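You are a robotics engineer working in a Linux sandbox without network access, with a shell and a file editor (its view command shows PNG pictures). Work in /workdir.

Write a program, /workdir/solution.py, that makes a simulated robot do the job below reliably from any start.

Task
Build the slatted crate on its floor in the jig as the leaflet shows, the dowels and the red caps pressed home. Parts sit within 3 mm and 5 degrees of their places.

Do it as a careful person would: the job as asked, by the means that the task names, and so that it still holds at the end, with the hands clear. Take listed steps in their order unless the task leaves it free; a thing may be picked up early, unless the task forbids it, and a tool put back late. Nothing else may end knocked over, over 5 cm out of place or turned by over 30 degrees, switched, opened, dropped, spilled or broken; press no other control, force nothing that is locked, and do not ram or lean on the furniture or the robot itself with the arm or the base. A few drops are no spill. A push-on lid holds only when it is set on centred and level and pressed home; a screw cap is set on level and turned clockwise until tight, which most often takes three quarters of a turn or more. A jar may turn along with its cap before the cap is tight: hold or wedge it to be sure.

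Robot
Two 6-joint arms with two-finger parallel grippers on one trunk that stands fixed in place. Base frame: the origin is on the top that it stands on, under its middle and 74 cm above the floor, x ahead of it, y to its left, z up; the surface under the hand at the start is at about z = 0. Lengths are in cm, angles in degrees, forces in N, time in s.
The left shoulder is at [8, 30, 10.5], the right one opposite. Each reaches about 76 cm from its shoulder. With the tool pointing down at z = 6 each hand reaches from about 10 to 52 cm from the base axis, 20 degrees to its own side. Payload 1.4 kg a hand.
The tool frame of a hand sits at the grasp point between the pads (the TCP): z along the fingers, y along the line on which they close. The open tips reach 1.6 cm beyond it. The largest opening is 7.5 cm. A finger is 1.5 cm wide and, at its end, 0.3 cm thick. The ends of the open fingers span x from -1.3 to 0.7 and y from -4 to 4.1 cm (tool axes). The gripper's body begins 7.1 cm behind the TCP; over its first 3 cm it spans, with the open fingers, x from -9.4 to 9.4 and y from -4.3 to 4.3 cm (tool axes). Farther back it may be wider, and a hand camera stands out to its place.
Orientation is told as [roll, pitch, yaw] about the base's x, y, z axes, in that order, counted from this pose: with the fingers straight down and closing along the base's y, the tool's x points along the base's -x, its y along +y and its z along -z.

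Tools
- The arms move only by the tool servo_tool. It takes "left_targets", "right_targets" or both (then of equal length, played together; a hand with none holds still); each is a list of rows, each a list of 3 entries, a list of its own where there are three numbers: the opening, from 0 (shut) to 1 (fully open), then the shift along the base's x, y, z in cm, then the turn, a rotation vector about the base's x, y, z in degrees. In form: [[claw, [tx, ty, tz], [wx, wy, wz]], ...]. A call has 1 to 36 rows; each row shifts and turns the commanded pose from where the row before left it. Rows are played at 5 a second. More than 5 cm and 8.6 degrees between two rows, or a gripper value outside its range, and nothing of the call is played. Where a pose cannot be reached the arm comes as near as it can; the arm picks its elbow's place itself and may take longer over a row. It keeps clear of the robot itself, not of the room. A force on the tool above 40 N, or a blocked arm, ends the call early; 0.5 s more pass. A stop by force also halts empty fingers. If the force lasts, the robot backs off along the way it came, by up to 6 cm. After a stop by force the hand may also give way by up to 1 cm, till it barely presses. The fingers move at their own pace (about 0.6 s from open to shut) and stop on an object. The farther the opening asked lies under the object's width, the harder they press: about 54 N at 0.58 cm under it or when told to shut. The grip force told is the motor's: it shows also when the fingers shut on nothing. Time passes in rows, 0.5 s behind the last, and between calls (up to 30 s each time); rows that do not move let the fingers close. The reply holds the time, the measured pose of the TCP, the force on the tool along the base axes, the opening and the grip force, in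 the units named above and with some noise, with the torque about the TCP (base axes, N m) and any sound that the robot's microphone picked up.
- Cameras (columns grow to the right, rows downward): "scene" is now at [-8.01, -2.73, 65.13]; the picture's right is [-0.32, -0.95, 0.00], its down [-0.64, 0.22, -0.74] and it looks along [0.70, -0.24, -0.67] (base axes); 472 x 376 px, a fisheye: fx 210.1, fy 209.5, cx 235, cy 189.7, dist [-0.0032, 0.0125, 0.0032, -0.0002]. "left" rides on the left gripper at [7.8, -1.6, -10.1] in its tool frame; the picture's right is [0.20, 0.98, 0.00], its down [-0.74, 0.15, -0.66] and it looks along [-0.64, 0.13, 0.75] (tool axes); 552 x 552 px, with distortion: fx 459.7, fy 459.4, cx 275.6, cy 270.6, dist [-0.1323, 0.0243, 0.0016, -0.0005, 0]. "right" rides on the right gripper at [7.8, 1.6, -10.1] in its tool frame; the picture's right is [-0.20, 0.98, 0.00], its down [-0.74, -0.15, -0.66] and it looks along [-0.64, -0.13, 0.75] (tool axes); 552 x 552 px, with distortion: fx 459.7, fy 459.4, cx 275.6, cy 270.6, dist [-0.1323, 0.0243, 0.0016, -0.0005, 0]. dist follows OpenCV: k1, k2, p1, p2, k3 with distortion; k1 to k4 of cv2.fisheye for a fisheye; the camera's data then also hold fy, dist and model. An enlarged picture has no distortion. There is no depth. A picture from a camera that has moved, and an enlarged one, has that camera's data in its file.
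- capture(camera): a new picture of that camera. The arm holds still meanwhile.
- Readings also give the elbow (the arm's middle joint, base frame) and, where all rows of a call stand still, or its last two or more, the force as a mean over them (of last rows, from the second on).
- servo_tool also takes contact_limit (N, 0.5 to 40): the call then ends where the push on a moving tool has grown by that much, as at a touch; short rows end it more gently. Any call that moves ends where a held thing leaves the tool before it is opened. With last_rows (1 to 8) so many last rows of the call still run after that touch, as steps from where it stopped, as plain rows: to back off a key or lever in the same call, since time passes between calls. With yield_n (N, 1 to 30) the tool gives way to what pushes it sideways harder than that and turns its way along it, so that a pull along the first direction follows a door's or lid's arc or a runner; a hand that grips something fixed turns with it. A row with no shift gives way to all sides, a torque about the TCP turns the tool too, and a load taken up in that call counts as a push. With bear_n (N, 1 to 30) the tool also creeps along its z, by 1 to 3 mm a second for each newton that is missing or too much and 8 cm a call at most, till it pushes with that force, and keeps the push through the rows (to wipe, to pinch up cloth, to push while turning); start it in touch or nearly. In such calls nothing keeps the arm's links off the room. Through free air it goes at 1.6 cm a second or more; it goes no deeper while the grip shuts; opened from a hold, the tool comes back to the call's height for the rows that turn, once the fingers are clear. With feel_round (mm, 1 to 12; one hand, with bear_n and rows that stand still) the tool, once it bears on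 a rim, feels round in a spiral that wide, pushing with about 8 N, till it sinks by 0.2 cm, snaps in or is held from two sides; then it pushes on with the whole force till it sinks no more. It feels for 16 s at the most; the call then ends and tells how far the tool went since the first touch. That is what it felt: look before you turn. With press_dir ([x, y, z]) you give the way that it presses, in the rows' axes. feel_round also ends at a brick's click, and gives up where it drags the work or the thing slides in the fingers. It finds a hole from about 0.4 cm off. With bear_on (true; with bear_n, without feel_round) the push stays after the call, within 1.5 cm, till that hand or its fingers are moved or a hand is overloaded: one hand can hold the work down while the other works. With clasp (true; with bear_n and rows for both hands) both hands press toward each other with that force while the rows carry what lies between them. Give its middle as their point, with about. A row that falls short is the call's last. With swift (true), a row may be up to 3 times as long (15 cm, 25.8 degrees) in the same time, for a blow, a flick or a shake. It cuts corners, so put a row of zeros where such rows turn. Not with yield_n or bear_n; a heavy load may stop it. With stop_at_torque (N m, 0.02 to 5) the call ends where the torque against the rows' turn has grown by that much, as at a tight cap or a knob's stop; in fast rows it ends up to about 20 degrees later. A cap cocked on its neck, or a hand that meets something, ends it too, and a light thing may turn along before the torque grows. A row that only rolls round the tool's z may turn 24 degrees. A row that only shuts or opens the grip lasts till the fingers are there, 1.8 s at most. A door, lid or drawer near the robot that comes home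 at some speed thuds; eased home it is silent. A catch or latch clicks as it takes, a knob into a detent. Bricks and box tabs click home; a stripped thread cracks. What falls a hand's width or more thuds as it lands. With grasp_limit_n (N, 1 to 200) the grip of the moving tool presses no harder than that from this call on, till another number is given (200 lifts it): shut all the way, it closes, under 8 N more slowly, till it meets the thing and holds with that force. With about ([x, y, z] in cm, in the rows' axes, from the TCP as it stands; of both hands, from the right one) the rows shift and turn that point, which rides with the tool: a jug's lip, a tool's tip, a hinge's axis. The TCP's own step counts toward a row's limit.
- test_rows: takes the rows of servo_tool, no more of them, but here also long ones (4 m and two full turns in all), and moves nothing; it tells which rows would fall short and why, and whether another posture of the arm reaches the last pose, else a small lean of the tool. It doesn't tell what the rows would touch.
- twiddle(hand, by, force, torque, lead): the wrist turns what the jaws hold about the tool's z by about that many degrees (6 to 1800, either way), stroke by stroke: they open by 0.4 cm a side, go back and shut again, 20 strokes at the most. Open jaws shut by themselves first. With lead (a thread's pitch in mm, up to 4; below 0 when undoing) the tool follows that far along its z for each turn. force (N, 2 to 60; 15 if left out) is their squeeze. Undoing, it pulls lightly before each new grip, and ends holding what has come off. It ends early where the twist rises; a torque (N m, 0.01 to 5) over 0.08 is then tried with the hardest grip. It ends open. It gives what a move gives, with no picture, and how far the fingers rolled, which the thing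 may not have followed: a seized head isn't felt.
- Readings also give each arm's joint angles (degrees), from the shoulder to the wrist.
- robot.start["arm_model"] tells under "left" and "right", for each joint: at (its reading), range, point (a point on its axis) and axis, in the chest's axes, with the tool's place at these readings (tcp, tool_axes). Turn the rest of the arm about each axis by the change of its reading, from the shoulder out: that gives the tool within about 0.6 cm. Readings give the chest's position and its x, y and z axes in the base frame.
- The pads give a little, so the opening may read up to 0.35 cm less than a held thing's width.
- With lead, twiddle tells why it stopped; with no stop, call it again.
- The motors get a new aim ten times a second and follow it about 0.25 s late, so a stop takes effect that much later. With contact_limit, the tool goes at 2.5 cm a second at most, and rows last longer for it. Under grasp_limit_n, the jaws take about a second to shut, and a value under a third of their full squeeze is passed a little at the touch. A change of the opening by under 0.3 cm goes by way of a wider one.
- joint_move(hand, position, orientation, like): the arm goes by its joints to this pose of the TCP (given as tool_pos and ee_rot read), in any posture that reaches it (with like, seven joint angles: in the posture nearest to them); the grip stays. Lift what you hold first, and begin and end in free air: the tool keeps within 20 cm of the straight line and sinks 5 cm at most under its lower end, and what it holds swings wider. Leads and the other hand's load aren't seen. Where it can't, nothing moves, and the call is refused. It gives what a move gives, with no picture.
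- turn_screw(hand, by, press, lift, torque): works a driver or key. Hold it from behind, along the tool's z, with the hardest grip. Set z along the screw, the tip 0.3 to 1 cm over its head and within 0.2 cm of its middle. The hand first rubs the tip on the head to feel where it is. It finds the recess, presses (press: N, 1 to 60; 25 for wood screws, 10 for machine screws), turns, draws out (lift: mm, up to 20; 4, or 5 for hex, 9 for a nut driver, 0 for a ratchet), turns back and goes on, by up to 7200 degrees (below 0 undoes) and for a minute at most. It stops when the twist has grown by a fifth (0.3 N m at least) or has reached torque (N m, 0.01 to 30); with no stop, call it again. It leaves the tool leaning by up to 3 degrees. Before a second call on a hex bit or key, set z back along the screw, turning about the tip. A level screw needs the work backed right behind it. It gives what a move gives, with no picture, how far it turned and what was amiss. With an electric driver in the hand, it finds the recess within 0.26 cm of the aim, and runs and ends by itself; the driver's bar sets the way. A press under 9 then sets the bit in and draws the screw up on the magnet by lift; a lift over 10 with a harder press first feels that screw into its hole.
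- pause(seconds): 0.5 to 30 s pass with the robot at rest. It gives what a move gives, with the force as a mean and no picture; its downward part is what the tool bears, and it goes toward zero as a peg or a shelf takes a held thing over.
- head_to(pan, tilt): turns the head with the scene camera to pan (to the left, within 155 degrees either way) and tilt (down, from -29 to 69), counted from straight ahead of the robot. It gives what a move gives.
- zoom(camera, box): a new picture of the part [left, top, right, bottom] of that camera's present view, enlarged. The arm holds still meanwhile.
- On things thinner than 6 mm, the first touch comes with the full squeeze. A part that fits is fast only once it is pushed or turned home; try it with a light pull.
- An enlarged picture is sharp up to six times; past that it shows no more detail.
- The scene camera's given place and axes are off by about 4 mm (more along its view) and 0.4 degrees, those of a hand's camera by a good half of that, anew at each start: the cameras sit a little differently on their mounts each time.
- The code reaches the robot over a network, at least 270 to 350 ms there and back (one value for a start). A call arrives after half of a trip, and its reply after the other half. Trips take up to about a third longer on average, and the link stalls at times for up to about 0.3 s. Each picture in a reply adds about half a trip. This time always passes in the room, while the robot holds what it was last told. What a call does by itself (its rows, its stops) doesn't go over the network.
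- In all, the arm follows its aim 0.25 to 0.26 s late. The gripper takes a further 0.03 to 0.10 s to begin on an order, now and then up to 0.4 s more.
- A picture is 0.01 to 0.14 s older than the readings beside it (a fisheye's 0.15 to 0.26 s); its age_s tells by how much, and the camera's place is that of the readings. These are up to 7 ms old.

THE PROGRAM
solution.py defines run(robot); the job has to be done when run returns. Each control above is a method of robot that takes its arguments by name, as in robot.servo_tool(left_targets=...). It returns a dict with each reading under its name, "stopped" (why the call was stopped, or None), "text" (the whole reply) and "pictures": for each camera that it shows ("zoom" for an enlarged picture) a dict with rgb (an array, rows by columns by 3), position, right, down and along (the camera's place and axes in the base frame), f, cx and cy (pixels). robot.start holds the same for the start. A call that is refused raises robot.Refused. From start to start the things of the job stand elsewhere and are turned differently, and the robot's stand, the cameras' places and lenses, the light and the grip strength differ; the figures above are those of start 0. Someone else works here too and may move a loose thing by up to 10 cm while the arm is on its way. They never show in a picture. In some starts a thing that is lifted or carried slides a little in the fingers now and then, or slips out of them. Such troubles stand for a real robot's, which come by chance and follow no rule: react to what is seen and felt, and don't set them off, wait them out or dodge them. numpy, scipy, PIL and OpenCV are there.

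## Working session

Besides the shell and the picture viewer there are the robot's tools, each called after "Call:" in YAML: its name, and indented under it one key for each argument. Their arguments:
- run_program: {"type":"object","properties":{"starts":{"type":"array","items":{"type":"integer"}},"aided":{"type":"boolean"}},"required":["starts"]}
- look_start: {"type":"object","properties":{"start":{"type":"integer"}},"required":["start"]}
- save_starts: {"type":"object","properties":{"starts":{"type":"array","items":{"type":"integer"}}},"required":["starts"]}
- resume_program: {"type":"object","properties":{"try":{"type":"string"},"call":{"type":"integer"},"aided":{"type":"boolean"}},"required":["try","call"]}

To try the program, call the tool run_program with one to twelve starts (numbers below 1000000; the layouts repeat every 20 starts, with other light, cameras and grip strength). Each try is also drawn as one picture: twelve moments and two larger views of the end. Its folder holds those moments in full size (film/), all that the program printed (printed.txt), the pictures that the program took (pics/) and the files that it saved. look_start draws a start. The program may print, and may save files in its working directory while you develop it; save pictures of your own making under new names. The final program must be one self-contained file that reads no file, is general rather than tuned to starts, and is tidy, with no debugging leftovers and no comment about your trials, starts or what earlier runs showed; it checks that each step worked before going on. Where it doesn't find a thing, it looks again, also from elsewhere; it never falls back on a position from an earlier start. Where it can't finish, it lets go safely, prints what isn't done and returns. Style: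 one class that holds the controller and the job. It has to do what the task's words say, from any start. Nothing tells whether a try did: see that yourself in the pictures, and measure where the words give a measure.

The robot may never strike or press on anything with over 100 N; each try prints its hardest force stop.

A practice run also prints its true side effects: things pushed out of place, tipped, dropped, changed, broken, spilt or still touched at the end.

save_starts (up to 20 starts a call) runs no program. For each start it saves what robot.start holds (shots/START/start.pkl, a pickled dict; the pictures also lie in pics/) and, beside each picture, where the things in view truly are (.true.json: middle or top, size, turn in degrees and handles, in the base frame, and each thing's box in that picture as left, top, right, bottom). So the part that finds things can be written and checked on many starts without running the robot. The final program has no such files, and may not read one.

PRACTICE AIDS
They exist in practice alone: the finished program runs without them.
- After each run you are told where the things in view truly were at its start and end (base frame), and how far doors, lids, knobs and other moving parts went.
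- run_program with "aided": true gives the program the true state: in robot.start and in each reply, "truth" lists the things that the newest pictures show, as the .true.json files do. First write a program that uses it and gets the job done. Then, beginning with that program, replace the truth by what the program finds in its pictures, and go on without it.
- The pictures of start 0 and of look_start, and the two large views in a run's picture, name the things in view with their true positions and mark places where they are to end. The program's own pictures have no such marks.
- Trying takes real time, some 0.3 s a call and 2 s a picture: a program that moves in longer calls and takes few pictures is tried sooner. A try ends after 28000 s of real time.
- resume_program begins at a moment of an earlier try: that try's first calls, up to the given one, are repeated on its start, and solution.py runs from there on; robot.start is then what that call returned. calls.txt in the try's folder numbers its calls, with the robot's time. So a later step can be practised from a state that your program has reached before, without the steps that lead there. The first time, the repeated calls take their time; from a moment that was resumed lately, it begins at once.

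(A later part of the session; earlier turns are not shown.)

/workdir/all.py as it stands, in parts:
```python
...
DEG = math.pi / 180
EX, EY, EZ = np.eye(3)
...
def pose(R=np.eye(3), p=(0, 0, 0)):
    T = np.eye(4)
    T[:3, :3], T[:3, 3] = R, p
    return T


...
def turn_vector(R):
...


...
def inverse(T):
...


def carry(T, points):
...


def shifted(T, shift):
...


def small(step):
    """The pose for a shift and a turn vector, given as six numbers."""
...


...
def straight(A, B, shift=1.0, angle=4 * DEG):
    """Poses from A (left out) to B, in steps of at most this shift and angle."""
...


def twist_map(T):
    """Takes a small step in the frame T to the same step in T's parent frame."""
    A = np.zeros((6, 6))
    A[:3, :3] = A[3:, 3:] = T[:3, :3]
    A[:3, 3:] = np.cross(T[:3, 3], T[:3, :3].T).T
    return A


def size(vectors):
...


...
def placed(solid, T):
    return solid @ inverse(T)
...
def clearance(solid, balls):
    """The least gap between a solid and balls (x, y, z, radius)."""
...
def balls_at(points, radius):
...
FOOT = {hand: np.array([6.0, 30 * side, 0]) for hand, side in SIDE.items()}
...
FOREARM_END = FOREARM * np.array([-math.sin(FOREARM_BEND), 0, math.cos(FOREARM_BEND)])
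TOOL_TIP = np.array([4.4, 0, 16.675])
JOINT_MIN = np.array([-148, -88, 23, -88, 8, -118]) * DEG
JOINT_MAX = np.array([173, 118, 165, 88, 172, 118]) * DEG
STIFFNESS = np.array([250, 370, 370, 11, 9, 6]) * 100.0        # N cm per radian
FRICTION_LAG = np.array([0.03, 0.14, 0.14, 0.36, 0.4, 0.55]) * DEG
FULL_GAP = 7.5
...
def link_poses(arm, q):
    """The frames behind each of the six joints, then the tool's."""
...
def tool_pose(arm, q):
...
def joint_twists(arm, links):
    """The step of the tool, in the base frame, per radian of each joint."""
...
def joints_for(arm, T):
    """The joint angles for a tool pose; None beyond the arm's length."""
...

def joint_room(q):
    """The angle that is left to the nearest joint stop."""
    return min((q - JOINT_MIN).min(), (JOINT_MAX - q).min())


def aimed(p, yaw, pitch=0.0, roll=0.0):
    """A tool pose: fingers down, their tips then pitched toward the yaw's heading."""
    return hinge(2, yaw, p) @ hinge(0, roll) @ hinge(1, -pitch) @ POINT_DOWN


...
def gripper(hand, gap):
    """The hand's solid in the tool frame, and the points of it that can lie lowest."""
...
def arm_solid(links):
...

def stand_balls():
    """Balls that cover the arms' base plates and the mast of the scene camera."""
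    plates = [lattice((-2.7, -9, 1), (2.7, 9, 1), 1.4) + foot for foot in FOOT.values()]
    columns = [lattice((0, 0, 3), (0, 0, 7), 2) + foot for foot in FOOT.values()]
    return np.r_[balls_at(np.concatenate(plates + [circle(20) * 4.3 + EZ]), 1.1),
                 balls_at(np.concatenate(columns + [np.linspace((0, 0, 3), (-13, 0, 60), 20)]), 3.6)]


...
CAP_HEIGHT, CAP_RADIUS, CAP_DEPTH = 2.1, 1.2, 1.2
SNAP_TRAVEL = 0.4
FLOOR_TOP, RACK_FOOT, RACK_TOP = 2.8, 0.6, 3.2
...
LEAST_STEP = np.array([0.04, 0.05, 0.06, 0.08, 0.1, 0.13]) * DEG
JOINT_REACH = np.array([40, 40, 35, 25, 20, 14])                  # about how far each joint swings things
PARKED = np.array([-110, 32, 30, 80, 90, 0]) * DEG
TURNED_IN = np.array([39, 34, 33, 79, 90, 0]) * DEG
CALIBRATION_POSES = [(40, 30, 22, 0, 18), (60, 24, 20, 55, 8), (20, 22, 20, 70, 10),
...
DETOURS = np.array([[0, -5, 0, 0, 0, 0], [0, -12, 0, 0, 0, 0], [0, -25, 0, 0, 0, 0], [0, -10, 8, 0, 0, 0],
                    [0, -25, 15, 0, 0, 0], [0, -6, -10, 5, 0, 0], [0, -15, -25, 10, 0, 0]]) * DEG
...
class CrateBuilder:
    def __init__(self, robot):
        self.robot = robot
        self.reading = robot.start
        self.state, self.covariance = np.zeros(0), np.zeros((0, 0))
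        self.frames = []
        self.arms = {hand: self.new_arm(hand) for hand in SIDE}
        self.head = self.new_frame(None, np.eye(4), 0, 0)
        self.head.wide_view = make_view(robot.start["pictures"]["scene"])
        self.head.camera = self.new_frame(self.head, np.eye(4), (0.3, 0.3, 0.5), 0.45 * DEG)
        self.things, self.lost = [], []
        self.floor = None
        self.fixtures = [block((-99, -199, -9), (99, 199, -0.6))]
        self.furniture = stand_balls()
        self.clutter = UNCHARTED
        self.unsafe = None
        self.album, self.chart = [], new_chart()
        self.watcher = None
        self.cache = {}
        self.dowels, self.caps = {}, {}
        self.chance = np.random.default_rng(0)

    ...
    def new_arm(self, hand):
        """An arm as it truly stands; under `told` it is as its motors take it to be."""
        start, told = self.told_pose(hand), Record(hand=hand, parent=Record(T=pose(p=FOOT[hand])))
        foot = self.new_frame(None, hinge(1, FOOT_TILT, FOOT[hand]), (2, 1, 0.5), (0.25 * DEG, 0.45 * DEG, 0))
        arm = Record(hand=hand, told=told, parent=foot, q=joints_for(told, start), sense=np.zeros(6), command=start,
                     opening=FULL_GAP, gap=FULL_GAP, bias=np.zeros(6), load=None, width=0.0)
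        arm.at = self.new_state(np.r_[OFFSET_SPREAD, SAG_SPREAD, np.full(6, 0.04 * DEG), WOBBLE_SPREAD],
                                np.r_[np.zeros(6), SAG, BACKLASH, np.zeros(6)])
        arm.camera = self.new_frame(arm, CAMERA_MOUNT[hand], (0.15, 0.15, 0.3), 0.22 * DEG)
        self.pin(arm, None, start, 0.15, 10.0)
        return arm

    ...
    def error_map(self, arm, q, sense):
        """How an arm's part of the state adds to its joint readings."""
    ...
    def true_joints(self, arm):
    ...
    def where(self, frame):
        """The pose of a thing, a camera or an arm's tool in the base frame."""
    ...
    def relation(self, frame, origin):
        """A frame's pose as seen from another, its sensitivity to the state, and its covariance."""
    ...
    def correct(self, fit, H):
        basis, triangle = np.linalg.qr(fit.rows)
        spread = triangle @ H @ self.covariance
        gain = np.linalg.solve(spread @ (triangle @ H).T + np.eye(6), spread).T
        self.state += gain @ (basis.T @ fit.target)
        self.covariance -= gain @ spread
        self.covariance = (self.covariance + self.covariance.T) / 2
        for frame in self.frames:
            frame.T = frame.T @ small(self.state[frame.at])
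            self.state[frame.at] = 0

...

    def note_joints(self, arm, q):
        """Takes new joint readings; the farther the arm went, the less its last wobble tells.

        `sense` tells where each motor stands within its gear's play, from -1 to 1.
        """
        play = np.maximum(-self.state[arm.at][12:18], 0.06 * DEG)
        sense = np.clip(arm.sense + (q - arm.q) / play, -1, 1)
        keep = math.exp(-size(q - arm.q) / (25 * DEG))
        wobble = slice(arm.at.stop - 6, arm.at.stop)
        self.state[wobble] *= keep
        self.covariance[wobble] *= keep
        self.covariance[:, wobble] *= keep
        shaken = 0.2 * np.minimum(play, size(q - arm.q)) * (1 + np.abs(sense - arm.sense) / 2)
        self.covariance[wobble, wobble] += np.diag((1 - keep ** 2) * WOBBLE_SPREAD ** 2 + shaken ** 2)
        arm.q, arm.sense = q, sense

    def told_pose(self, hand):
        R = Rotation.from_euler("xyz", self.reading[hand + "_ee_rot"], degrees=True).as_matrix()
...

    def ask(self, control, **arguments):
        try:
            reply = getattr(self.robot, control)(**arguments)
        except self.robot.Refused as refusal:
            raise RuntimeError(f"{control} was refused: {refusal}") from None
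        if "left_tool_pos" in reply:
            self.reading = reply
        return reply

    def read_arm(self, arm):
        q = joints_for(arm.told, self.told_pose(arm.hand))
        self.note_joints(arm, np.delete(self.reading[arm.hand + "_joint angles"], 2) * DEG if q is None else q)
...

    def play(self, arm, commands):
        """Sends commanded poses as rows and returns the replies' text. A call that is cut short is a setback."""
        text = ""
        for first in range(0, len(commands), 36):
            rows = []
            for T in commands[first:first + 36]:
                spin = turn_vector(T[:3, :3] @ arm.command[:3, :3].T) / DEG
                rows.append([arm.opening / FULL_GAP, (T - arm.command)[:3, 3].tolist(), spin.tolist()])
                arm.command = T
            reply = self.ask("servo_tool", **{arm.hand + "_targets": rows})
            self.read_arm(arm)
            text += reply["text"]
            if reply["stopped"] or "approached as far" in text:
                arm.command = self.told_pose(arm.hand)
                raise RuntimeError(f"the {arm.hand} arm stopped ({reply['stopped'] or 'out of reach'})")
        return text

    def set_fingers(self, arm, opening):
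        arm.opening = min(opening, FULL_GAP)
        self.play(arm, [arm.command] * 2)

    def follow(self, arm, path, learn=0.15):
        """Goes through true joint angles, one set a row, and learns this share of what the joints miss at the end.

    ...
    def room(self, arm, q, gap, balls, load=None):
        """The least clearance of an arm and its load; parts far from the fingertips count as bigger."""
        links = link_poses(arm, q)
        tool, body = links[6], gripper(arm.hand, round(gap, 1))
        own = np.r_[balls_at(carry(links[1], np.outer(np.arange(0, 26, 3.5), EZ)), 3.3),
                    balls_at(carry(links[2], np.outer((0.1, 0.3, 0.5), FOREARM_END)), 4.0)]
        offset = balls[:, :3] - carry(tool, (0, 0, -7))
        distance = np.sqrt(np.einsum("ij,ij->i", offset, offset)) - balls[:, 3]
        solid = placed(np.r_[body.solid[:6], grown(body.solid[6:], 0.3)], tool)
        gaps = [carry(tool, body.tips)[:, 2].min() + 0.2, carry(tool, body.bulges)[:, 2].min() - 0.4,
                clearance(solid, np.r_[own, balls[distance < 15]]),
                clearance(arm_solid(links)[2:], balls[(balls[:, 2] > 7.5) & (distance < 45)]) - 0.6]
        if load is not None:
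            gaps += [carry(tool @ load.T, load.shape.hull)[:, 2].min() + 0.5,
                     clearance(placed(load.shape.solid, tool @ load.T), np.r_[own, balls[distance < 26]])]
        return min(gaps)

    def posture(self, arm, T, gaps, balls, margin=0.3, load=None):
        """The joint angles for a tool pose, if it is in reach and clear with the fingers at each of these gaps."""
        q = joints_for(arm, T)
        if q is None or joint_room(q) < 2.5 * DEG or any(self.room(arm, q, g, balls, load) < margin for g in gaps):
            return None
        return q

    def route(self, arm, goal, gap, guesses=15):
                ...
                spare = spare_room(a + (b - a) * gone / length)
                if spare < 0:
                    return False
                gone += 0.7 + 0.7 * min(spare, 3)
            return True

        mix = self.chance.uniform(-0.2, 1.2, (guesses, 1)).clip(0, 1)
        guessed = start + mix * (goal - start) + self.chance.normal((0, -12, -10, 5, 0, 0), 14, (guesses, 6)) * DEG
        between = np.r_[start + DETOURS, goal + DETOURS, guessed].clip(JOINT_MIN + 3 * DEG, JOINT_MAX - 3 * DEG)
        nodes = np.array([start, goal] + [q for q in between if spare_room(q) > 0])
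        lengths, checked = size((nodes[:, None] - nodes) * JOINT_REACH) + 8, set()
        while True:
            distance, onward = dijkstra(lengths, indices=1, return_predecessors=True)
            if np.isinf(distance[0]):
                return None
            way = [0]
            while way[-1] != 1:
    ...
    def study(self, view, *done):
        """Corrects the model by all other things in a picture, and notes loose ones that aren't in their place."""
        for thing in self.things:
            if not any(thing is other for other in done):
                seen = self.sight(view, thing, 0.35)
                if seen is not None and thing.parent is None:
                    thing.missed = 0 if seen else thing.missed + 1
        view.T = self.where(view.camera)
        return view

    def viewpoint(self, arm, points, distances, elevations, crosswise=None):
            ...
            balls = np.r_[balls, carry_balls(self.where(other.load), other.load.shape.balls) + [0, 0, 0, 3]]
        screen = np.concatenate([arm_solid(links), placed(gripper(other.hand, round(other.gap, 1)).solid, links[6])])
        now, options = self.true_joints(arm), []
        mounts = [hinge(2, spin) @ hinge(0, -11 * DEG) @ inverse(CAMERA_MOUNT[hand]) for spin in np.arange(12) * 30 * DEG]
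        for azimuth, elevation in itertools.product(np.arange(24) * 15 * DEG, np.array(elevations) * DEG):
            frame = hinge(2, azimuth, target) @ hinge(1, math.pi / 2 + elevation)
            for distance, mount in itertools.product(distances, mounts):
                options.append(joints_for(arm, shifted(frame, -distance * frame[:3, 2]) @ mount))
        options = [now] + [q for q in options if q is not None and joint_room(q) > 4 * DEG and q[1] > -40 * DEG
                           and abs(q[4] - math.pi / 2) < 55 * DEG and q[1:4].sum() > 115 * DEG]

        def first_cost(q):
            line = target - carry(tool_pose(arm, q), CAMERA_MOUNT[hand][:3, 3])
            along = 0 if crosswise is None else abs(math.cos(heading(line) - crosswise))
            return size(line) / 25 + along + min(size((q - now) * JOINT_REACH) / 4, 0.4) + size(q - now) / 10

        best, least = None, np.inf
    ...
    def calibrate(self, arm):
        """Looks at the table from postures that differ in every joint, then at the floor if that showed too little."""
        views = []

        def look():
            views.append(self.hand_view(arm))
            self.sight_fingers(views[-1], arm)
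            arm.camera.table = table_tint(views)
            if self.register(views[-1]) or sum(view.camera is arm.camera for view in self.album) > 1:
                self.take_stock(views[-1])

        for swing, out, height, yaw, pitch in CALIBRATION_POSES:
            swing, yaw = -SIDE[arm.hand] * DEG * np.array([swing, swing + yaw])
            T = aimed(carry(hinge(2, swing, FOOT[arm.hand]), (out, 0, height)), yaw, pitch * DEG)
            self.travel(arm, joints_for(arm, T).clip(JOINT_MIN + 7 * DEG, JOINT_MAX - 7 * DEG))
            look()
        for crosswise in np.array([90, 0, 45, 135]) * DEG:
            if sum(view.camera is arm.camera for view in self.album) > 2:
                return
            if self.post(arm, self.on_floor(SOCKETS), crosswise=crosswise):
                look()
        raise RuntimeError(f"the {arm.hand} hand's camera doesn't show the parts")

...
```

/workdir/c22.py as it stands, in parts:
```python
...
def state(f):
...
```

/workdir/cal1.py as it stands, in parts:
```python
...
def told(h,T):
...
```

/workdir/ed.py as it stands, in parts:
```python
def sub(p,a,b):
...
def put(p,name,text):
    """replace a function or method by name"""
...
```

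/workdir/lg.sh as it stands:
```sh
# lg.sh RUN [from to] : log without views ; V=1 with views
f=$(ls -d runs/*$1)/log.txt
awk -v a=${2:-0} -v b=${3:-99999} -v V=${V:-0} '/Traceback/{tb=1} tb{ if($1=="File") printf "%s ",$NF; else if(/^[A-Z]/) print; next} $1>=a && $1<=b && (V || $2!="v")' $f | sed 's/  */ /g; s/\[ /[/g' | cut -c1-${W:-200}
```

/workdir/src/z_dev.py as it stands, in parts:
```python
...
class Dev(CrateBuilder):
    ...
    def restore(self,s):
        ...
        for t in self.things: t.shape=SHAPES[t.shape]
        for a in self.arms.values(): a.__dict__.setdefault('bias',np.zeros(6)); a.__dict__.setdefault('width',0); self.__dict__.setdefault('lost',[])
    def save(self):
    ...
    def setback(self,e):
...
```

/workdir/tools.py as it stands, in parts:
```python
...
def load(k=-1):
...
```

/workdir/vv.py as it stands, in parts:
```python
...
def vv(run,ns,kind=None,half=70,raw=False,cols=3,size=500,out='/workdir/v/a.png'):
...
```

```bash
cd /workdir
cat dry.py sdry.sh; cat c22.py | sed -n 8,20p; ls v/*.pkl | tr '\n' ' '
```

```text
# kinematic dry run of the planners from a saved state
from c22 import *
import traceback
FRICTION_LAG*=0
def dry(f,verbose=False):
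    d=state(f); d.out=sys.stdout if verbose else io.StringIO(); S=Record(t=0,calls=0,pics=0,ev=[]); d.reading=dict(d.reading)
    for a in d.arms.values():
        a.q=PARKED-d.error_map(a,PARKED,a.sense)@d.state[a.at]; a.command=tool_pose(a.told,a.q); a.bias*=0
    def ask(control,**kw):
        r=d.reading; S.calls+=1; h=list(kw)[0][:-8]; a=d.arms[h]; rows=kw[h+'_targets']; S.t+=.2*len(rows)+.9
        assert max(size(np.array(x[1])) for x in rows)<5 and max(size(np.array(x[2])) for x in rows)<8.6,'row too long'
        r[h+'_tool_pos']=a.command[:3,3]; r[h+'_ee_rot']=Rotation.from_matrix((a.command@POINT_DOWN)[:3,:3]).as_euler('xyz',degrees=True)
        r[h+'_finger_gap']=a.opening or width_of(S.thing.shape)-.1; r['stopped']=None; r['text']=''; r['time_s']=round(S.t); return r
    def view(*a): S.pics+=1; S.t+=.6; return Record(n=0)
    pk=d.pick; br=d.bring; sd=d.set_down
    def pick(p,*a,**k): S.thing=p.thing; S.ev.append(f' {p.arm.hand[0].upper()}{p.thing.shape.name[0]}{p.cost:.0f}'); return pk(p,*a,**k)
    def bring(arm,g,pts):
        r=br(arm,g,pts); S.ev.append(f'w{size(d.where(d.watcher.camera)[:3,3]-pts.mean(0)):.0f}' if d.watcher else '!'); return r
    def set_down(*a): S.ev.append('>'); return sd(*a)
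    d.ask=ask; d.hand_view=d.scene_view=view; d.study=lambda v,*a:v; d.sight=lambda *a:True; d.pick=pick; d.bring=bring; d.set_down=set_down
    d.feed=lambda arm,p,t:(d.nudge(arm,carry(arm.load.T,p),t),True)[1]; d.n=0; d.press=lambda arm,*a:(d.lower(arm,.4),True)[1]; t=time.time()
    try:
        while d.todo: n,st,ar=d.todo[0]; st(*ar); d.todo.pop(0)
        msg='ok'
    except RuntimeError as e: msg='FAIL '+str(e)+' @'+' '.join(x.name for x in traceback.extract_tb(e.__traceback__)[2:] if x.name!='g')
    print(f[-9:-4],msg,'t',round(S.t),'calls',S.calls,'pics',S.pics,'cpu',round(time.time()-t),''.join(S.ev),flush=True); return d
if __name__=='__main__':
    for k in sys.argv[1:]:
        if k!='-v': dry(f'v/st_{k}.pkl','-v' in sys.argv)
timeout 550 python dry.py 0 1 2 3 4 5 > o1.txt 2>&1 & timeout 550 python dry.py 7 10 11 12 13 15 > o2.txt 2>&1; wait; cat o1.txt o2.txt | grep -v '^    '
def state(f):
    d=Dev(Replay('011_start0'),io.StringIO()); d.restore(open(f,'rb').read()); d.checkpoint=lambda:None; return d
if __name__=='__main__': sheet([top(state(f)) for f in sys.argv[1:]],cols=4,size=340,labels=sys.argv[1:])
v/gt_011_start0.pkl v/gt_011_start1.pkl v/gt_011_start2.pkl v/gt_012_start10.pkl v/gt_012_start104.pkl v/gt_012_start105.pkl v/gt_012_start107.pkl v/gt_012_start11.pkl v/gt_012_start113.pkl v/gt_012_start115.pkl v/gt_012_start12.pkl v/gt_012_start3.pkl v/st_0.pkl v/st_1.pkl v/st_10.pkl v/st_11.pkl v/st_12.pkl v/st_13.pkl v/st_15.pkl v/st_2.pkl v/st_3.pkl v/st_4.pkl v/st_5.pkl v/st_7.pkl 
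```

```bash
cd /workdir && for s in 6 8 9 14 16 17 18 19; do d=runs/018_start$((200+s)); f=$(ls $d | grep '^state' | sed 's/state//; s/.pkl//' | sort -n | head -1); cp $d/state$f.pkl v/st_$s.pkl; done; cp -r src src_018
cat > e1.py <<'E'
from ed import *
sub('a_','[250, 370, 370, 11, 9, 6]','[250, 370, 370, 12.5, 10, 6]')
sub('a_','[0.03, 0.14, 0.14, 0.36, 0.4, 0.55]','[0.06, 0.18, 0.09, 0.39, 0.38, 0.48]')
put('a_','joint_room','''
def joint_room(arm, q):
    """The angle that is left to the nearest joint stop."""
    return min((q - arm.offset - JOINT_MIN).min(), (JOINT_MAX + arm.offset - q).min())


def within_stops(arm, q, margin):
    return q.clip(JOINT_MIN + arm.offset + margin, JOINT_MAX + arm.offset - margin)
''')
sub('a_','[-148, -88, 23, -88, 8, -118]','[-148, -88, 27, -88, 8, -118]')
sub('a_','[173, 118, 165, 88, 172, 118]','[173, 118, 165, 88, 172, 118]')
put('e_','strain','''
def strain(arm, q):
    """The cost of a posture near the joints' stops, with a stretched elbow or with a twisted wrist."""
    return (max(0.0, 1.6 - joint_room(arm, q) / (5 * DEG)) + max(0.0, 3.2 - q[2] / (20 * DEG))
            + abs(q[4] - math.pi / 2) + abs(q[5]) / 2)
''')
sub('k_','PARKED = np.array([-110, 32, 30, 80, 90, 0])','PARKED = np.array([-110, 26, 40, 76, 90, 0])')
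sub('k_','TURNED_IN = np.array([39, 34, 33, 79, 90, 0])','TURNED_IN = np.array([39, 29, 41, 76, 90, 0])')
sub('k_','Record(hand=hand, parent=Record(T=pose(p=FOOT[hand])))','Record(hand=hand, parent=Record(T=pose(p=FOOT[hand])), offset=0)')
sub('k_','bias=np.zeros(6), load=None, width=0.0)','offset=np.zeros(6), load=None, width=0.0, shunned=[])')
sub('k_','''        arm.q, arm.sense = q, sense
''','''        arm.q, arm.sense = q, sense
        arm.offset = self.true_joints(arm) - q
''')
sub('k_','np.eye(6), spread).T','np.eye(len(spread)), spread).T')
sub('k_','''    def note_joints(''','''    def tie(self, thing, point, dowel):
        """Corrects the model by a dowel running through this point of a thing."""
        Y, H, _ = self.relation(thing, dowel)
        rows = Y[:2, :3] @ np.c_[np.eye(3), np.cross(point, np.eye(3))] / HOLE_PLAY
        self.correct(Record(rows=rows, target=-carry(Y, point)[:2] / HOLE_PLAY), H)

    def note_joints(''')
sub('b_','SNAP_TRAVEL = 0.4','SNAP_TRAVEL, HOLE_PLAY = 0.4, 0.05')
put('l_','ask','''
    def ask(self, control, **arguments):
        try:
            reply = getattr(self.robot, control)(**arguments)
        except self.robot.Refused as refusal:
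            raise RuntimeError(f"{control} was refused: {refusal}") from None
        if "left_tool_pos" in reply:
            self.reading = reply
        self.snaps += "snap" in reply["text"]
        return reply
''')
sub('k_','''        self.watcher = None
''','''        self.watcher, self.snaps = None, 0
''')
sub('a_','''def twist_map(''','''def servo_row(opening, A, B):
    return [opening / FULL_GAP, (B - A)[:3, 3].tolist(), (turn_vector(B[:3, :3] @ A[:3, :3].T) / DEG).tolist()]


def twist_map(''')
put('l_','play','''
    def play(self, arm, commands):
        """Sends commanded poses as rows. A call that is cut short is a setback."""
        commands = [T for A, B in zip([arm.command] + commands, commands) for T in straight(A, B, 4.9, 8.4 * DEG)]
        for first in range(0, len(commands), 36):
            poses = [arm.command] + commands[first:first + 36]
            rows = [servo_row(arm.opening, A, B) for A, B in zip(poses, poses[1:])]
            reply = self.ask("servo_tool", **{arm.hand + "_targets": rows})
            self.read_arm(arm)
            arm.command = poses[-1]
            if reply["stopped"] or "approached as far" in reply["text"]:
                arm.command = self.told_pose(arm.hand)
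                raise RuntimeError(f"the {arm.hand} arm stopped ({reply['stopped'] or 'out of reach'})")

    def allows(self, arm, q, gap):
        """Whether the robot lets the arm take a posture; near its own body it is asked."""
        links = link_poses(arm, q)
        solid = np.r_[placed(gripper(arm.hand, gap).solid, links[6]), arm_solid(links)[3:]]
        if min(clearance(solid, stand_balls()), clearance(solid[:-3], own_balls(links)[:-3])) > 4.5:
            return True
        row = servo_row(gap, arm.command, shifted(tool_pose(arm.told, q - arm.offset), -0.3 * EZ))
        return "no clear posture" not in self.ask("test_rows", **{arm.hand + "_targets": [row]})["text"]
''')
sub('a_','''def stand_balls():''','''def own_balls(links):
    """Balls that cover the upper arm and the elbow, which the arm's own hand can meet."""
    return np.r_[balls_at(carry(links[1], np.outer(np.arange(0, 26, 3.5), EZ)), 3.3),
                 balls_at(carry(links[2], np.outer((0.1, 0.3, 0.5), FOREARM_END)), 4.0)]


@lru_cache(maxsize=None)
def stand_balls():''')
sub('l_','''        tool, body = links[6], gripper(arm.hand, round(gap, 1))
        own = np.r_[balls_at(carry(links[1], np.outer(np.arange(0, 26, 3.5), EZ)), 3.3),
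                    balls_at(carry(links[2], np.outer((0.1, 0.3, 0.5), FOREARM_END)), 4.0)]
''','''        tool, body, own = links[6], gripper(arm.hand, round(gap, 1)), own_balls(links)
''')
put('l_','follow','''
    def follow(self, arm, path, learn=0.3):
        """Goes through true joint angles, one set a row, and learns this share of what the tool misses at the end.

        A moving joint is led by its play and friction. One that rests is held in the middle of both.
        """
        last, sense, commands = self.true_joints(arm), np.zeros(6), []
        for q in path:
            going = np.abs(q - last) > LEAST_STEP
            sense, last = np.where(going, np.sign(q - last), sense), np.where(going, q, last)
            aim = within_stops(arm.told, q - self.error_map(arm, q, sense) @ self.state[arm.at], 0.7 * DEG)
            commands.append(tool_pose(arm.told, aim + FRICTION_LAG * sense))
        self.play(arm, commands + 2 * commands[-1:])
        self.moves.append((arm.hand, len(path), learn, self.n, sense, aim, aim + FRICTION_LAG * sense, arm.q))  #DEV
        links = link_poses(arm.told, arm.q)
        H = np.linalg.inv(twist_map(inverse(links[6])) @ joint_twists(arm, links))[sense != 0] * COMMAND_SPREAD
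        miss = H.T @ np.linalg.solve(H @ H.T + (0.03 * DEG) ** 2 * np.eye(len(H)), (arm.q - aim)[sense != 0])
        arm.command = arm.command @ small(learn * COMMAND_SPREAD * miss / max(1, size(miss) / 4))
''')
sub('k_','JOINT_REACH =','COMMAND_SPREAD = np.repeat([0.1, 0.2 * DEG], 3)\nJOINT_REACH =')
put('l_','glide','''
    def glide(self, arm, T, pace=1.0, learn=0.3):
        """Moves the tool straight to a pose, by about this many cm a row, easing in at the end."""
        poses = straight(self.where(arm), T, pace, 3 * pace * DEG)
        if len(poses) > 1 and pace > 0.5:
            poses[-1:] = straight(poses[-2], T, pace / 2.5)
        path = [joints_for(arm, U) for U in poses]
        if any(q is None or joint_room(arm, q) < -2.5 * DEG for q in path):
            raise RuntimeError(f"the {arm.hand} arm can't get there")
        self.follow(arm, [eased(arm, q) for q in path], learn)
''')
put('l_','nudge','''
    def nudge(self, arm, point, target, learn=0.4):
        """Takes a point of the tool frame to a target close by. The soft wrist rests; the stiff joints do it."""
        q = self.true_joints(arm)
        rows = int(size(target - carry(self.where(arm), point)) / 0.3) + 1
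        self.follow(arm, np.linspace(q, reaching(arm, q, point, target), rows + 1)[1:], learn)
''')
sub('a_','''def aimed(''','''def reaching(arm, q, point, target):
    """The posture with the same wrist that takes a point of the tool frame to a target close by."""
    for _ in range(2):
        links = link_poses(arm, q)
        twists, here = joint_twists(arm, links)[:, :3], carry(links[6], point)
        q = q + np.r_[np.linalg.solve(twists[:3] + np.cross(twists[3:].T, here).T, target - here), 0, 0, 0]
    return q


def eased(arm, q):
    """The posture kept off the joints' stops, with the fingertips in the same place."""
    return reaching(arm, within_stops(arm, q, DEG), EZ, carry(tool_pose(arm, q), EZ))


def aimed(''')
sub('l_','joint_room(q) < 2.5 * DEG or any','joint_room(arm, q) < 2.5 * DEG or any')
sub('l_','np.r_[start + DETOURS, goal + DETOURS, guessed].clip(JOINT_MIN + 3 * DEG, JOINT_MAX - 3 * DEG)','within_stops(arm, np.r_[start + DETOURS, goal + DETOURS, guessed], 3 * DEG)')
sub('m_','joint_room(q) > 4','joint_room(arm, q) > 4')
sub('m_','joints_for(arm, T).clip(JOINT_MIN + 7 * DEG, JOINT_MAX - 7 * DEG)','within_stops(arm, joints_for(arm, T), 7 * DEG)')
sub('m_','if seen is not None and thing.parent is None:','if seen is not None and thing.parent is None and not thing.fitted:')
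sub('z_',"a.__dict__.setdefault('bias',np.zeros(6)); a.__dict__.setdefault('width',0); self.__dict__.setdefault('lost',[])","a.told.offset=0; a.offset=self.true_joints(a)-a.q; a.__dict__.setdefault('shunned',[]); a.__dict__.setdefault('width',0); self.__dict__.setdefault('lost',[]); self.__dict__.setdefault('snaps',0)\n        for t in self.things: t.__dict__.setdefault('sockets',{})")
E
python e1.py; python - <<'E'
import pickle,glob,numpy as np
mx=0
for f in glob.glob('/workdir/runs/018_*/log.pkl'):
    Q=np.array([r[3][h+'_joint angles'] for r in pickle.load(open(f,'rb')) for h in('left','right') if h+'_joint angles' in r[3]]); print(f[-11:-8],Q[:,4].max(),Q[:,3].min(),end='; ')
E
cat > c42.py <<'E'
from c22 import *
for f in sorted(glob.glob('v/st_*.pkl')):
    d=state(f); print(f[5:-4],*[np.round(a.offset[[2,3,5]]/DEG,1) for a in d.arms.values()],end=' | ')
E
python c42.py
```

```text
214 85.0 27.0; 216 87.8 20.9; 209 82.4 26.8; 205 83.5 25.9; 201 83.3 26.7; 218 87.2 17.3; 219 82.4 24.2; 213 82.6 27.7; 204 88.2 25.4; 208 85.6 23.8; 217 87.6 25.9; 206 84.5 25.2; 0 [-0.  -2.9  1.4] [-0.2  1.3  1.4] | 1 [ 0.1 -0.2  2.3] [ 0.2 -0.2 -2.9] | 10 [ 0.2 -1.4 -0.1] [-0.2  1.8 -0.9] | 11 [ 0.2  0.9 -5.9] [ 0.8  4.3 -1.1] | 12 [ 0.  -0.9  0.2] [-0.1 -2.7 -1.8] | 13 [ 0.1  2.5 -0.7] [-0.  -1.4 -1.5] | 14 [ 0.2  0.3 -2.8] [ 0.2 -0.4  0.6] | 15 [0.4 1.8 0.8] [ 0.1 -3.1 -0.2] | 16 [-0.1 -1.9 -5.4] [ 0.2  1.5 -1.3] | 17 [ 0.2 -1.6  2.3] [0.3 4.9 0.8] | 18 [-0.3 -2.2  3.9] [-0.3  0.9  0.9] | 19 [ 0.4  3.3 -2.8] [ 0.2 -0.4 -0. ] | 2 [ 0.2  0.6 -0.3] [ 0.3  1.9 -3.1] | 3 [ 0.  -2.6 -2.2] [ 0.3  3.6 -5.2] | 4 [ 0.1 -1.8  2. ] [-0.3  0.8 -5.2] | 5 [ 0.5 -1.   2.7] [ 0.2  5.  -0.4] | 6 [-0.1  0.9  1.6] [-0.1  0.3 -3.2] | 7 [0.6 3.1 0.3] [ 0.1  3.9 -1.3] | 8 [0.1 0.5 1. ] [-0.1 -1.  -0.1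] | 9 [ 0.3  1.2 -2.7] [-0.   2.9  0. ] | 
```

```bash
cd /workdir && V=1 W=400 sh lg.sh 018_start216 836 852 | grep " v " | sed 's/ [hscg][0-9]*:[0-9X/]*//g' | cut -c1-200;  python vv.py 018_start216 848 849 850 852 size=380 cols=4; grep -h "entered" runs/018_*/log.txt | sed 's/[][]/ /g' | awk '{printf "%d ", $NF+0}' ; echo; grep -h " feed" runs/018_*/log.txt | wc -l
```

```text
836 v 836 l l9:59 f0:43X16 l7:52 l8:83 d17:75 | l9[1,-1,0] d16[1,-1,-1] d17[1,-1,0] d18[1,-3,-1] d19[0,-1,0]
837 v 837 r f0:52 l7:44X15 l8:79 l9:63 l15:50 d16:51 d17:78 d18:11X13 d19:77 | l9[1,-1,0] d16[1,-1,-1] d17[1,-1,0] d18[1,-3,-1] d19[1,-1,0]
838 v 838 s f0:70 l9:67 l15:57 d19:62 | l9[1,-1,0] d16[1,-1,-1] d17[1,-1,0] d18[1,-3,-1] d19[1,-1,0]
840 v 840 l l9:59 f0:37X16 l7:52 l8:81 d17:74 | l9[1,0,-1] d16[1,-1,-1] d17[1,-1,0] d18[1,-4,-1] d19[1,-1,0]
842 v 842 l l9:62 l7:53 l8:82 d17:76 | l9[1,0,-1] d16[1,-1,-1] d17[1,-1,0] d18[1,-4,-1] d19[1,-1,0]
843 v 843 r f0:54 l7:44X14 l8:80 l9:64 l15:52 d16:75 d18:68 d19:80 | l9[1,-1,-1] d16[1,-1,-1] d17[1,-1,0] d18[2,-3,-1] d19[0,-1,0]
844 v 844 s f0:70 l9:65 l15:60 d18:10X15 d19:59 | l9[1,-1,-1] d16[1,-1,-1] d17[1,-1,0] d18[2,-3,-1] d19[1,-1,0]
848 v 848 l l9:62 l7:52 l8:82 d17:74 | l9[1,-1,0] d16[1,-1,-1] d17[1,-1,0] d18[2,-3,-1] d19[1,-1,0]
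849 v 849 r f0:53 l7:46X12 l8:79 l9:62 l15:54 d16:53 d17:81 d18:60 d19:79 | l9[1,-1,0] d16[1,-1,-1] d17[1,-1,0] d18[2,-3,-1] d19[1,-1,0]
850 v 850 s f0:55 l9:68 l15:57 d19:61 | l9[1,-1,0] d16[1,-1,-1] d17[1,-1,0] d18[2,-3,-1] d19[1,-1,0]
852 v 852 l l9:56 l7:50 l8:82 d17:75 | l9[1,0,-1] d16[1,-1,-1] d17[1,-1,0] d18[2,-2,-1] d19[1,-1,0]
-4 -9 -3 -5 -10 -5 -3 -15 -4 -4 -14 -4 -4 -10 -3 -4 -11 -5 -3 -16 -4 -4 -14 -4 -4 -8 -1 0 -4 -12 0 -3 -10 -3 -3 -8 -4 -4 -15 -5 -4 -15 -5 -6 -10 -4 -5 -10 -5 -5 -10 -6 -4 -16 -4 -3 -13 -6 -4 -13 -4 -5 -8 -3 -4 -15 -5 -4 -11 -4 -4 -12 -4 -4 -15 -4 -3 -14 -4 -3 -12 -5 -4 -12 -4 -5 -14 -4 -3 -15 -4 -4 -13 -4 -5 -14 -4 -4 -13 -3 -4 -14 -5 -3 -9 -3 -4 -14 -4 -5 -15 -4 -4 -9 -4 -4 -10 -2 -4 -8 -3 -4 -9 -2 -4 -9 -3 -3 -9 -4 -4 -15 -4 -3 -12 -4 -3 -13 -4 -4 -6 -2 0 0 -4 -8 -3 -2 -15 -3 0 0 0 0 0 -2 -10 -3 -4 -11 -4 -3 -7 -2 -4 -15 -4 -3 -12 -4 -3 -13 -4 -3 -15 -4 -3 -13 -4 -2 -13 -4 -4 -11 -4 -4 -14 -4 -7 -13 -3 -3 -12 -3 -3 -12 -4 -4 -12 -3 -2 -3 -14 -5 -1 0 -3 -11 -4 -5 -7 -1 -3 -8 -3 -4 -1 -1 -2 -11 -3 -4 -10 -6 -4 -6 0 -4 -9 -3 -3 -6 -2 -4 -7 -3 
247
```

View /workdir/v/a.png

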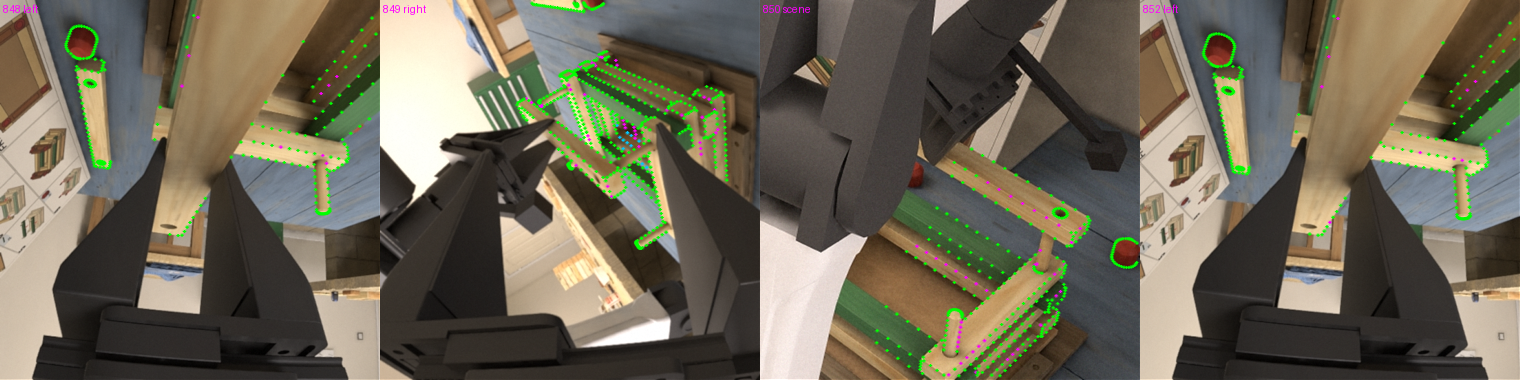

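```bash
cd /workdir && sed -n '/^def colour_votes/,$p' src/d_map.py; sed -n '/^def has_colour/,/^def /p' src/d_map.py; sed -n '/^def table_tint/,/^def /p' src/d_map.py; sed -n '/^def tint/,/^def /p' src/d_map.py; W=200 sh lg.sh 018_start205 770 830; V=1 W=200 sh lg.sh 018_start206 78 92
```

```text
def colour_votes(view, colour, points, solids):
    """For each point: 1 if it shows this colour against the table, -2 if it shows another, else about 0."""
    eye, uv = view.T[:3, 3], project(view, points)
    shown = in_frame(view, uv)
    shown[shown] = ~hidden(np.r_[view.screen, solids], eye, points[shown])
    mask = has_colour(tint_off_table(view, cv2.GaussianBlur(view.rgb, (0, 0), 1.0)), colour)
    alike_seen = shown.copy()
    alike_seen[shown] = mask[tuple(np.round(uv[shown]).astype(int).T[::-1])]
    rays = points[alike_seen] - eye
    votes = -2.0 * shown
    votes[alike_seen] = 1 - 0.8 * hidden(solids, eye, eye - rays * eye[2] / np.minimum(rays[:, 2:], -1))
    return votes


def likely_axes(votes, shape):
    """The middles and directions, in a grid of half centimetres, of the rods that gather most votes."""
    chance, cells = np.random.default_rng(0), np.argwhere(votes > 0.45 * max(votes.max(), 1))
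    if len(cells) < 2:
        return []
    span = np.ptp(shape.hull, axis=0).max()
    rod = np.linspace(1 - span, span - 1, round(span) + 1)[:, None]
    first, second = cells[chance.integers(len(cells), size=(2, 6000))] + chance.uniform(-0.5, 0.5, (2, 6000, 3))
    middles, axes = (first + second) / 2, unit(first - second)
    smooth = ndimage.gaussian_filter(votes, 0.4 * width_of(shape), mode="nearest")

    def gathered(middles, axes):
        points = middles[:, None] + rod * axes[:, None]
        return ndimage.map_coordinates(smooth, points.T, order=1, mode="grid-constant", cval=-2).mean(0)

    scores, found = gathered(middles, axes), []
    for _ in range(3):
        middle, axis = middles[scores.argmax()], axes[scores.argmax()]
        for step in (3, 2, 1, 0.5):
            near = middle + chance.normal(0, step / 2, (400, 3)) + chance.normal(0, step, (400, 1)) * axis
            turned = unit(axis + chance.normal(0, step / 2 / span, (400, 3)))
            near[0], turned[0] = middle, axis
            best = gathered(near, turned).argmax()
            middle, axis = near[best], turned[best]
        found.append((middle, axis))
        scores[size(np.cross(middles - middle, axis)) < 5] = -99
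    return found


def poses_along(shape, middle, axis):
    """The ways in which a part may lie with its length along this axis."""
    slope = hinge(2, heading(axis), middle) @ hinge(1, -math.asin(axis[2]))
    if shape.name == "cap":
        ways = [hinge(2, k * 45 * DEG, middle) @ hinge(1, 90 * DEG) for k in range(8)]
        return [T @ pose(p=-0.9 * EZ) for T in [pose(p=middle), hinge(0, math.pi, middle)] + ways]
    if shape.name == "dowel":
        return [slope @ hinge(1, 90 * DEG) @ pose(p=-DOWEL_LENGTH / 2 * EZ)]
    rolls = (0, -30, 30, -65, 65, -95, 95) if shape.name == "handle" else (0, -30, 30, -60, 60, 90)
    return [slope @ hinge(0, roll * DEG) for roll in rolls]


def tidied(shape, T):
    """Of the poses in which a part looks the same, the most upright one; a round part's has its y axis level."""
    if T[2, 2] < 0 and shape.name not in ("handle", "cap"):
        T = T @ hinge(0, math.pi, np.ptp(shape.hull[:, 2]) * EZ * (shape.name == "dowel"))
    return T if shape.reach else T @ hinge(2, heading(T[2, :2]))

def has_colour(tints, colour):
    warm, green, bright = np.moveaxis(tints, -1, 0)
    if colour == "table":
        return (warm < 0.27) & (np.abs(green) < 0.3)
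    if colour == "paper":
        return (warm + bright / 2 > 0.33) & (warm < 0.7) & (np.abs(green) < 0.2)
    if colour == "wood":
        return (warm + np.clip(bright, 0, 0.4) / 3 > 0.33) & (np.abs(green - 0.15) < 0.3) & (warm - green - bright < 0.8)
    if colour == "green":
        return green > 0.42
    if colour == "brown":
        return (warm > 0.6) & (green > -0.3 * warm) & (green < 0.3) & (warm - green - bright > 0.8)
    return (warm > 0.8) & (green < -0.3 * warm)


def new_chart():
def table_tint(views):
    """The tint of the table, the coolest wide surface in these pictures."""
    tints = []
    for view in views:
        points = lattice((0, -70, 0), (66, 70, 0), 2.0)
        uv = project(view, points)
        shown = in_frame(view, uv)
        uv = uv[shown][~hidden(view.screen, view.T[:3, 3], points[shown])]
        tints += list(tint(sample(view.rgb, uv[None])[0])) if len(uv) else []
    tints = np.array(tints)
    return np.median(tints[tints[:, 0] < np.percentile(tints[:, 0], 15) + 0.25], 0)


def tint_off_table(view, rgb):
def tint(rgb):
    """Warmth (red against blue), greenness and brightness, all as logarithms."""
    red, green, blue = np.moveaxis(np.log(rgb + np.float32(6)), -1, 0)
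    return np.stack([red - blue, 2 * green - red - blue, green], -1)


def table_tint(views):
def tint_off_table(view, rgb):
    """Tint counted from the table's; what is nearly overexposed gets back the warmth it lost."""
    return tint(rgb) - view.camera.table + np.clip(rgb[..., :1] / 25 - 9, 0, 1) * [0.3, 0, 0]


def has_colour(tints, colour):
771 entered -1.0 [-0.6 -1.2 -15.9]
771 entered 1.0 [-0.3 -0.3 -5.2]
777 fit_bar ('long', (0, 1), 4) === t 1334.4 real 1970
777 pick right long [48.7 1.3 0.8] cost 2.5 gap 4.4 at [0.3 0. 1.3] pitch/roll [20. 0.1] q [36. 56. 46. 67. 73. -53.]
782 SETBACK the long isn't where it was @ fit_bar fetch pick
782 locate long [48.7 1.3 0.8]
807 SETBACK a long part can't be found again @ recover locate
807 locate long [48.7 1.3 0.8]
81 v 81 l d18:78 d19:75 | 
82 SETBACK the dowel isn't where it was @ fit_dowel pick
82 locate dowel [23.9 -19.6 0.6]
85 v 85 s f0:67 s1:81 s2:81 h3:71 c4:81 h6:79 s7:82 d17:83 d18:81 d19:81 | 
87 v 87 r f0:45 s1:69 s2:72 h6:71 s7:69 g9:65 l10:59 l13:54 c14:69 l15:63 c16:78 d17:68 d18:70 | 
87 located dowel 10.782833742470999 [23.8 -21. 1.8] [-1. 0.1 0. ] [0. -0. 1.] -1.4938923474489743
89 v 89 r s1:80 h3:62 s7:78 d17:63 d18:76 d19:76 | 
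89 located dowel 18.334341607348563 [24.3 -21.1 12.6] [-0.2 -1. 0. ] [-0. 0. -1.] -1.6918464086397478
89 located dowel 14.685878574466061 [23.7 -20.9 0.1] [1. -0. -0.1] [0.1 -0. 1. ] -1.8585263448968234
```

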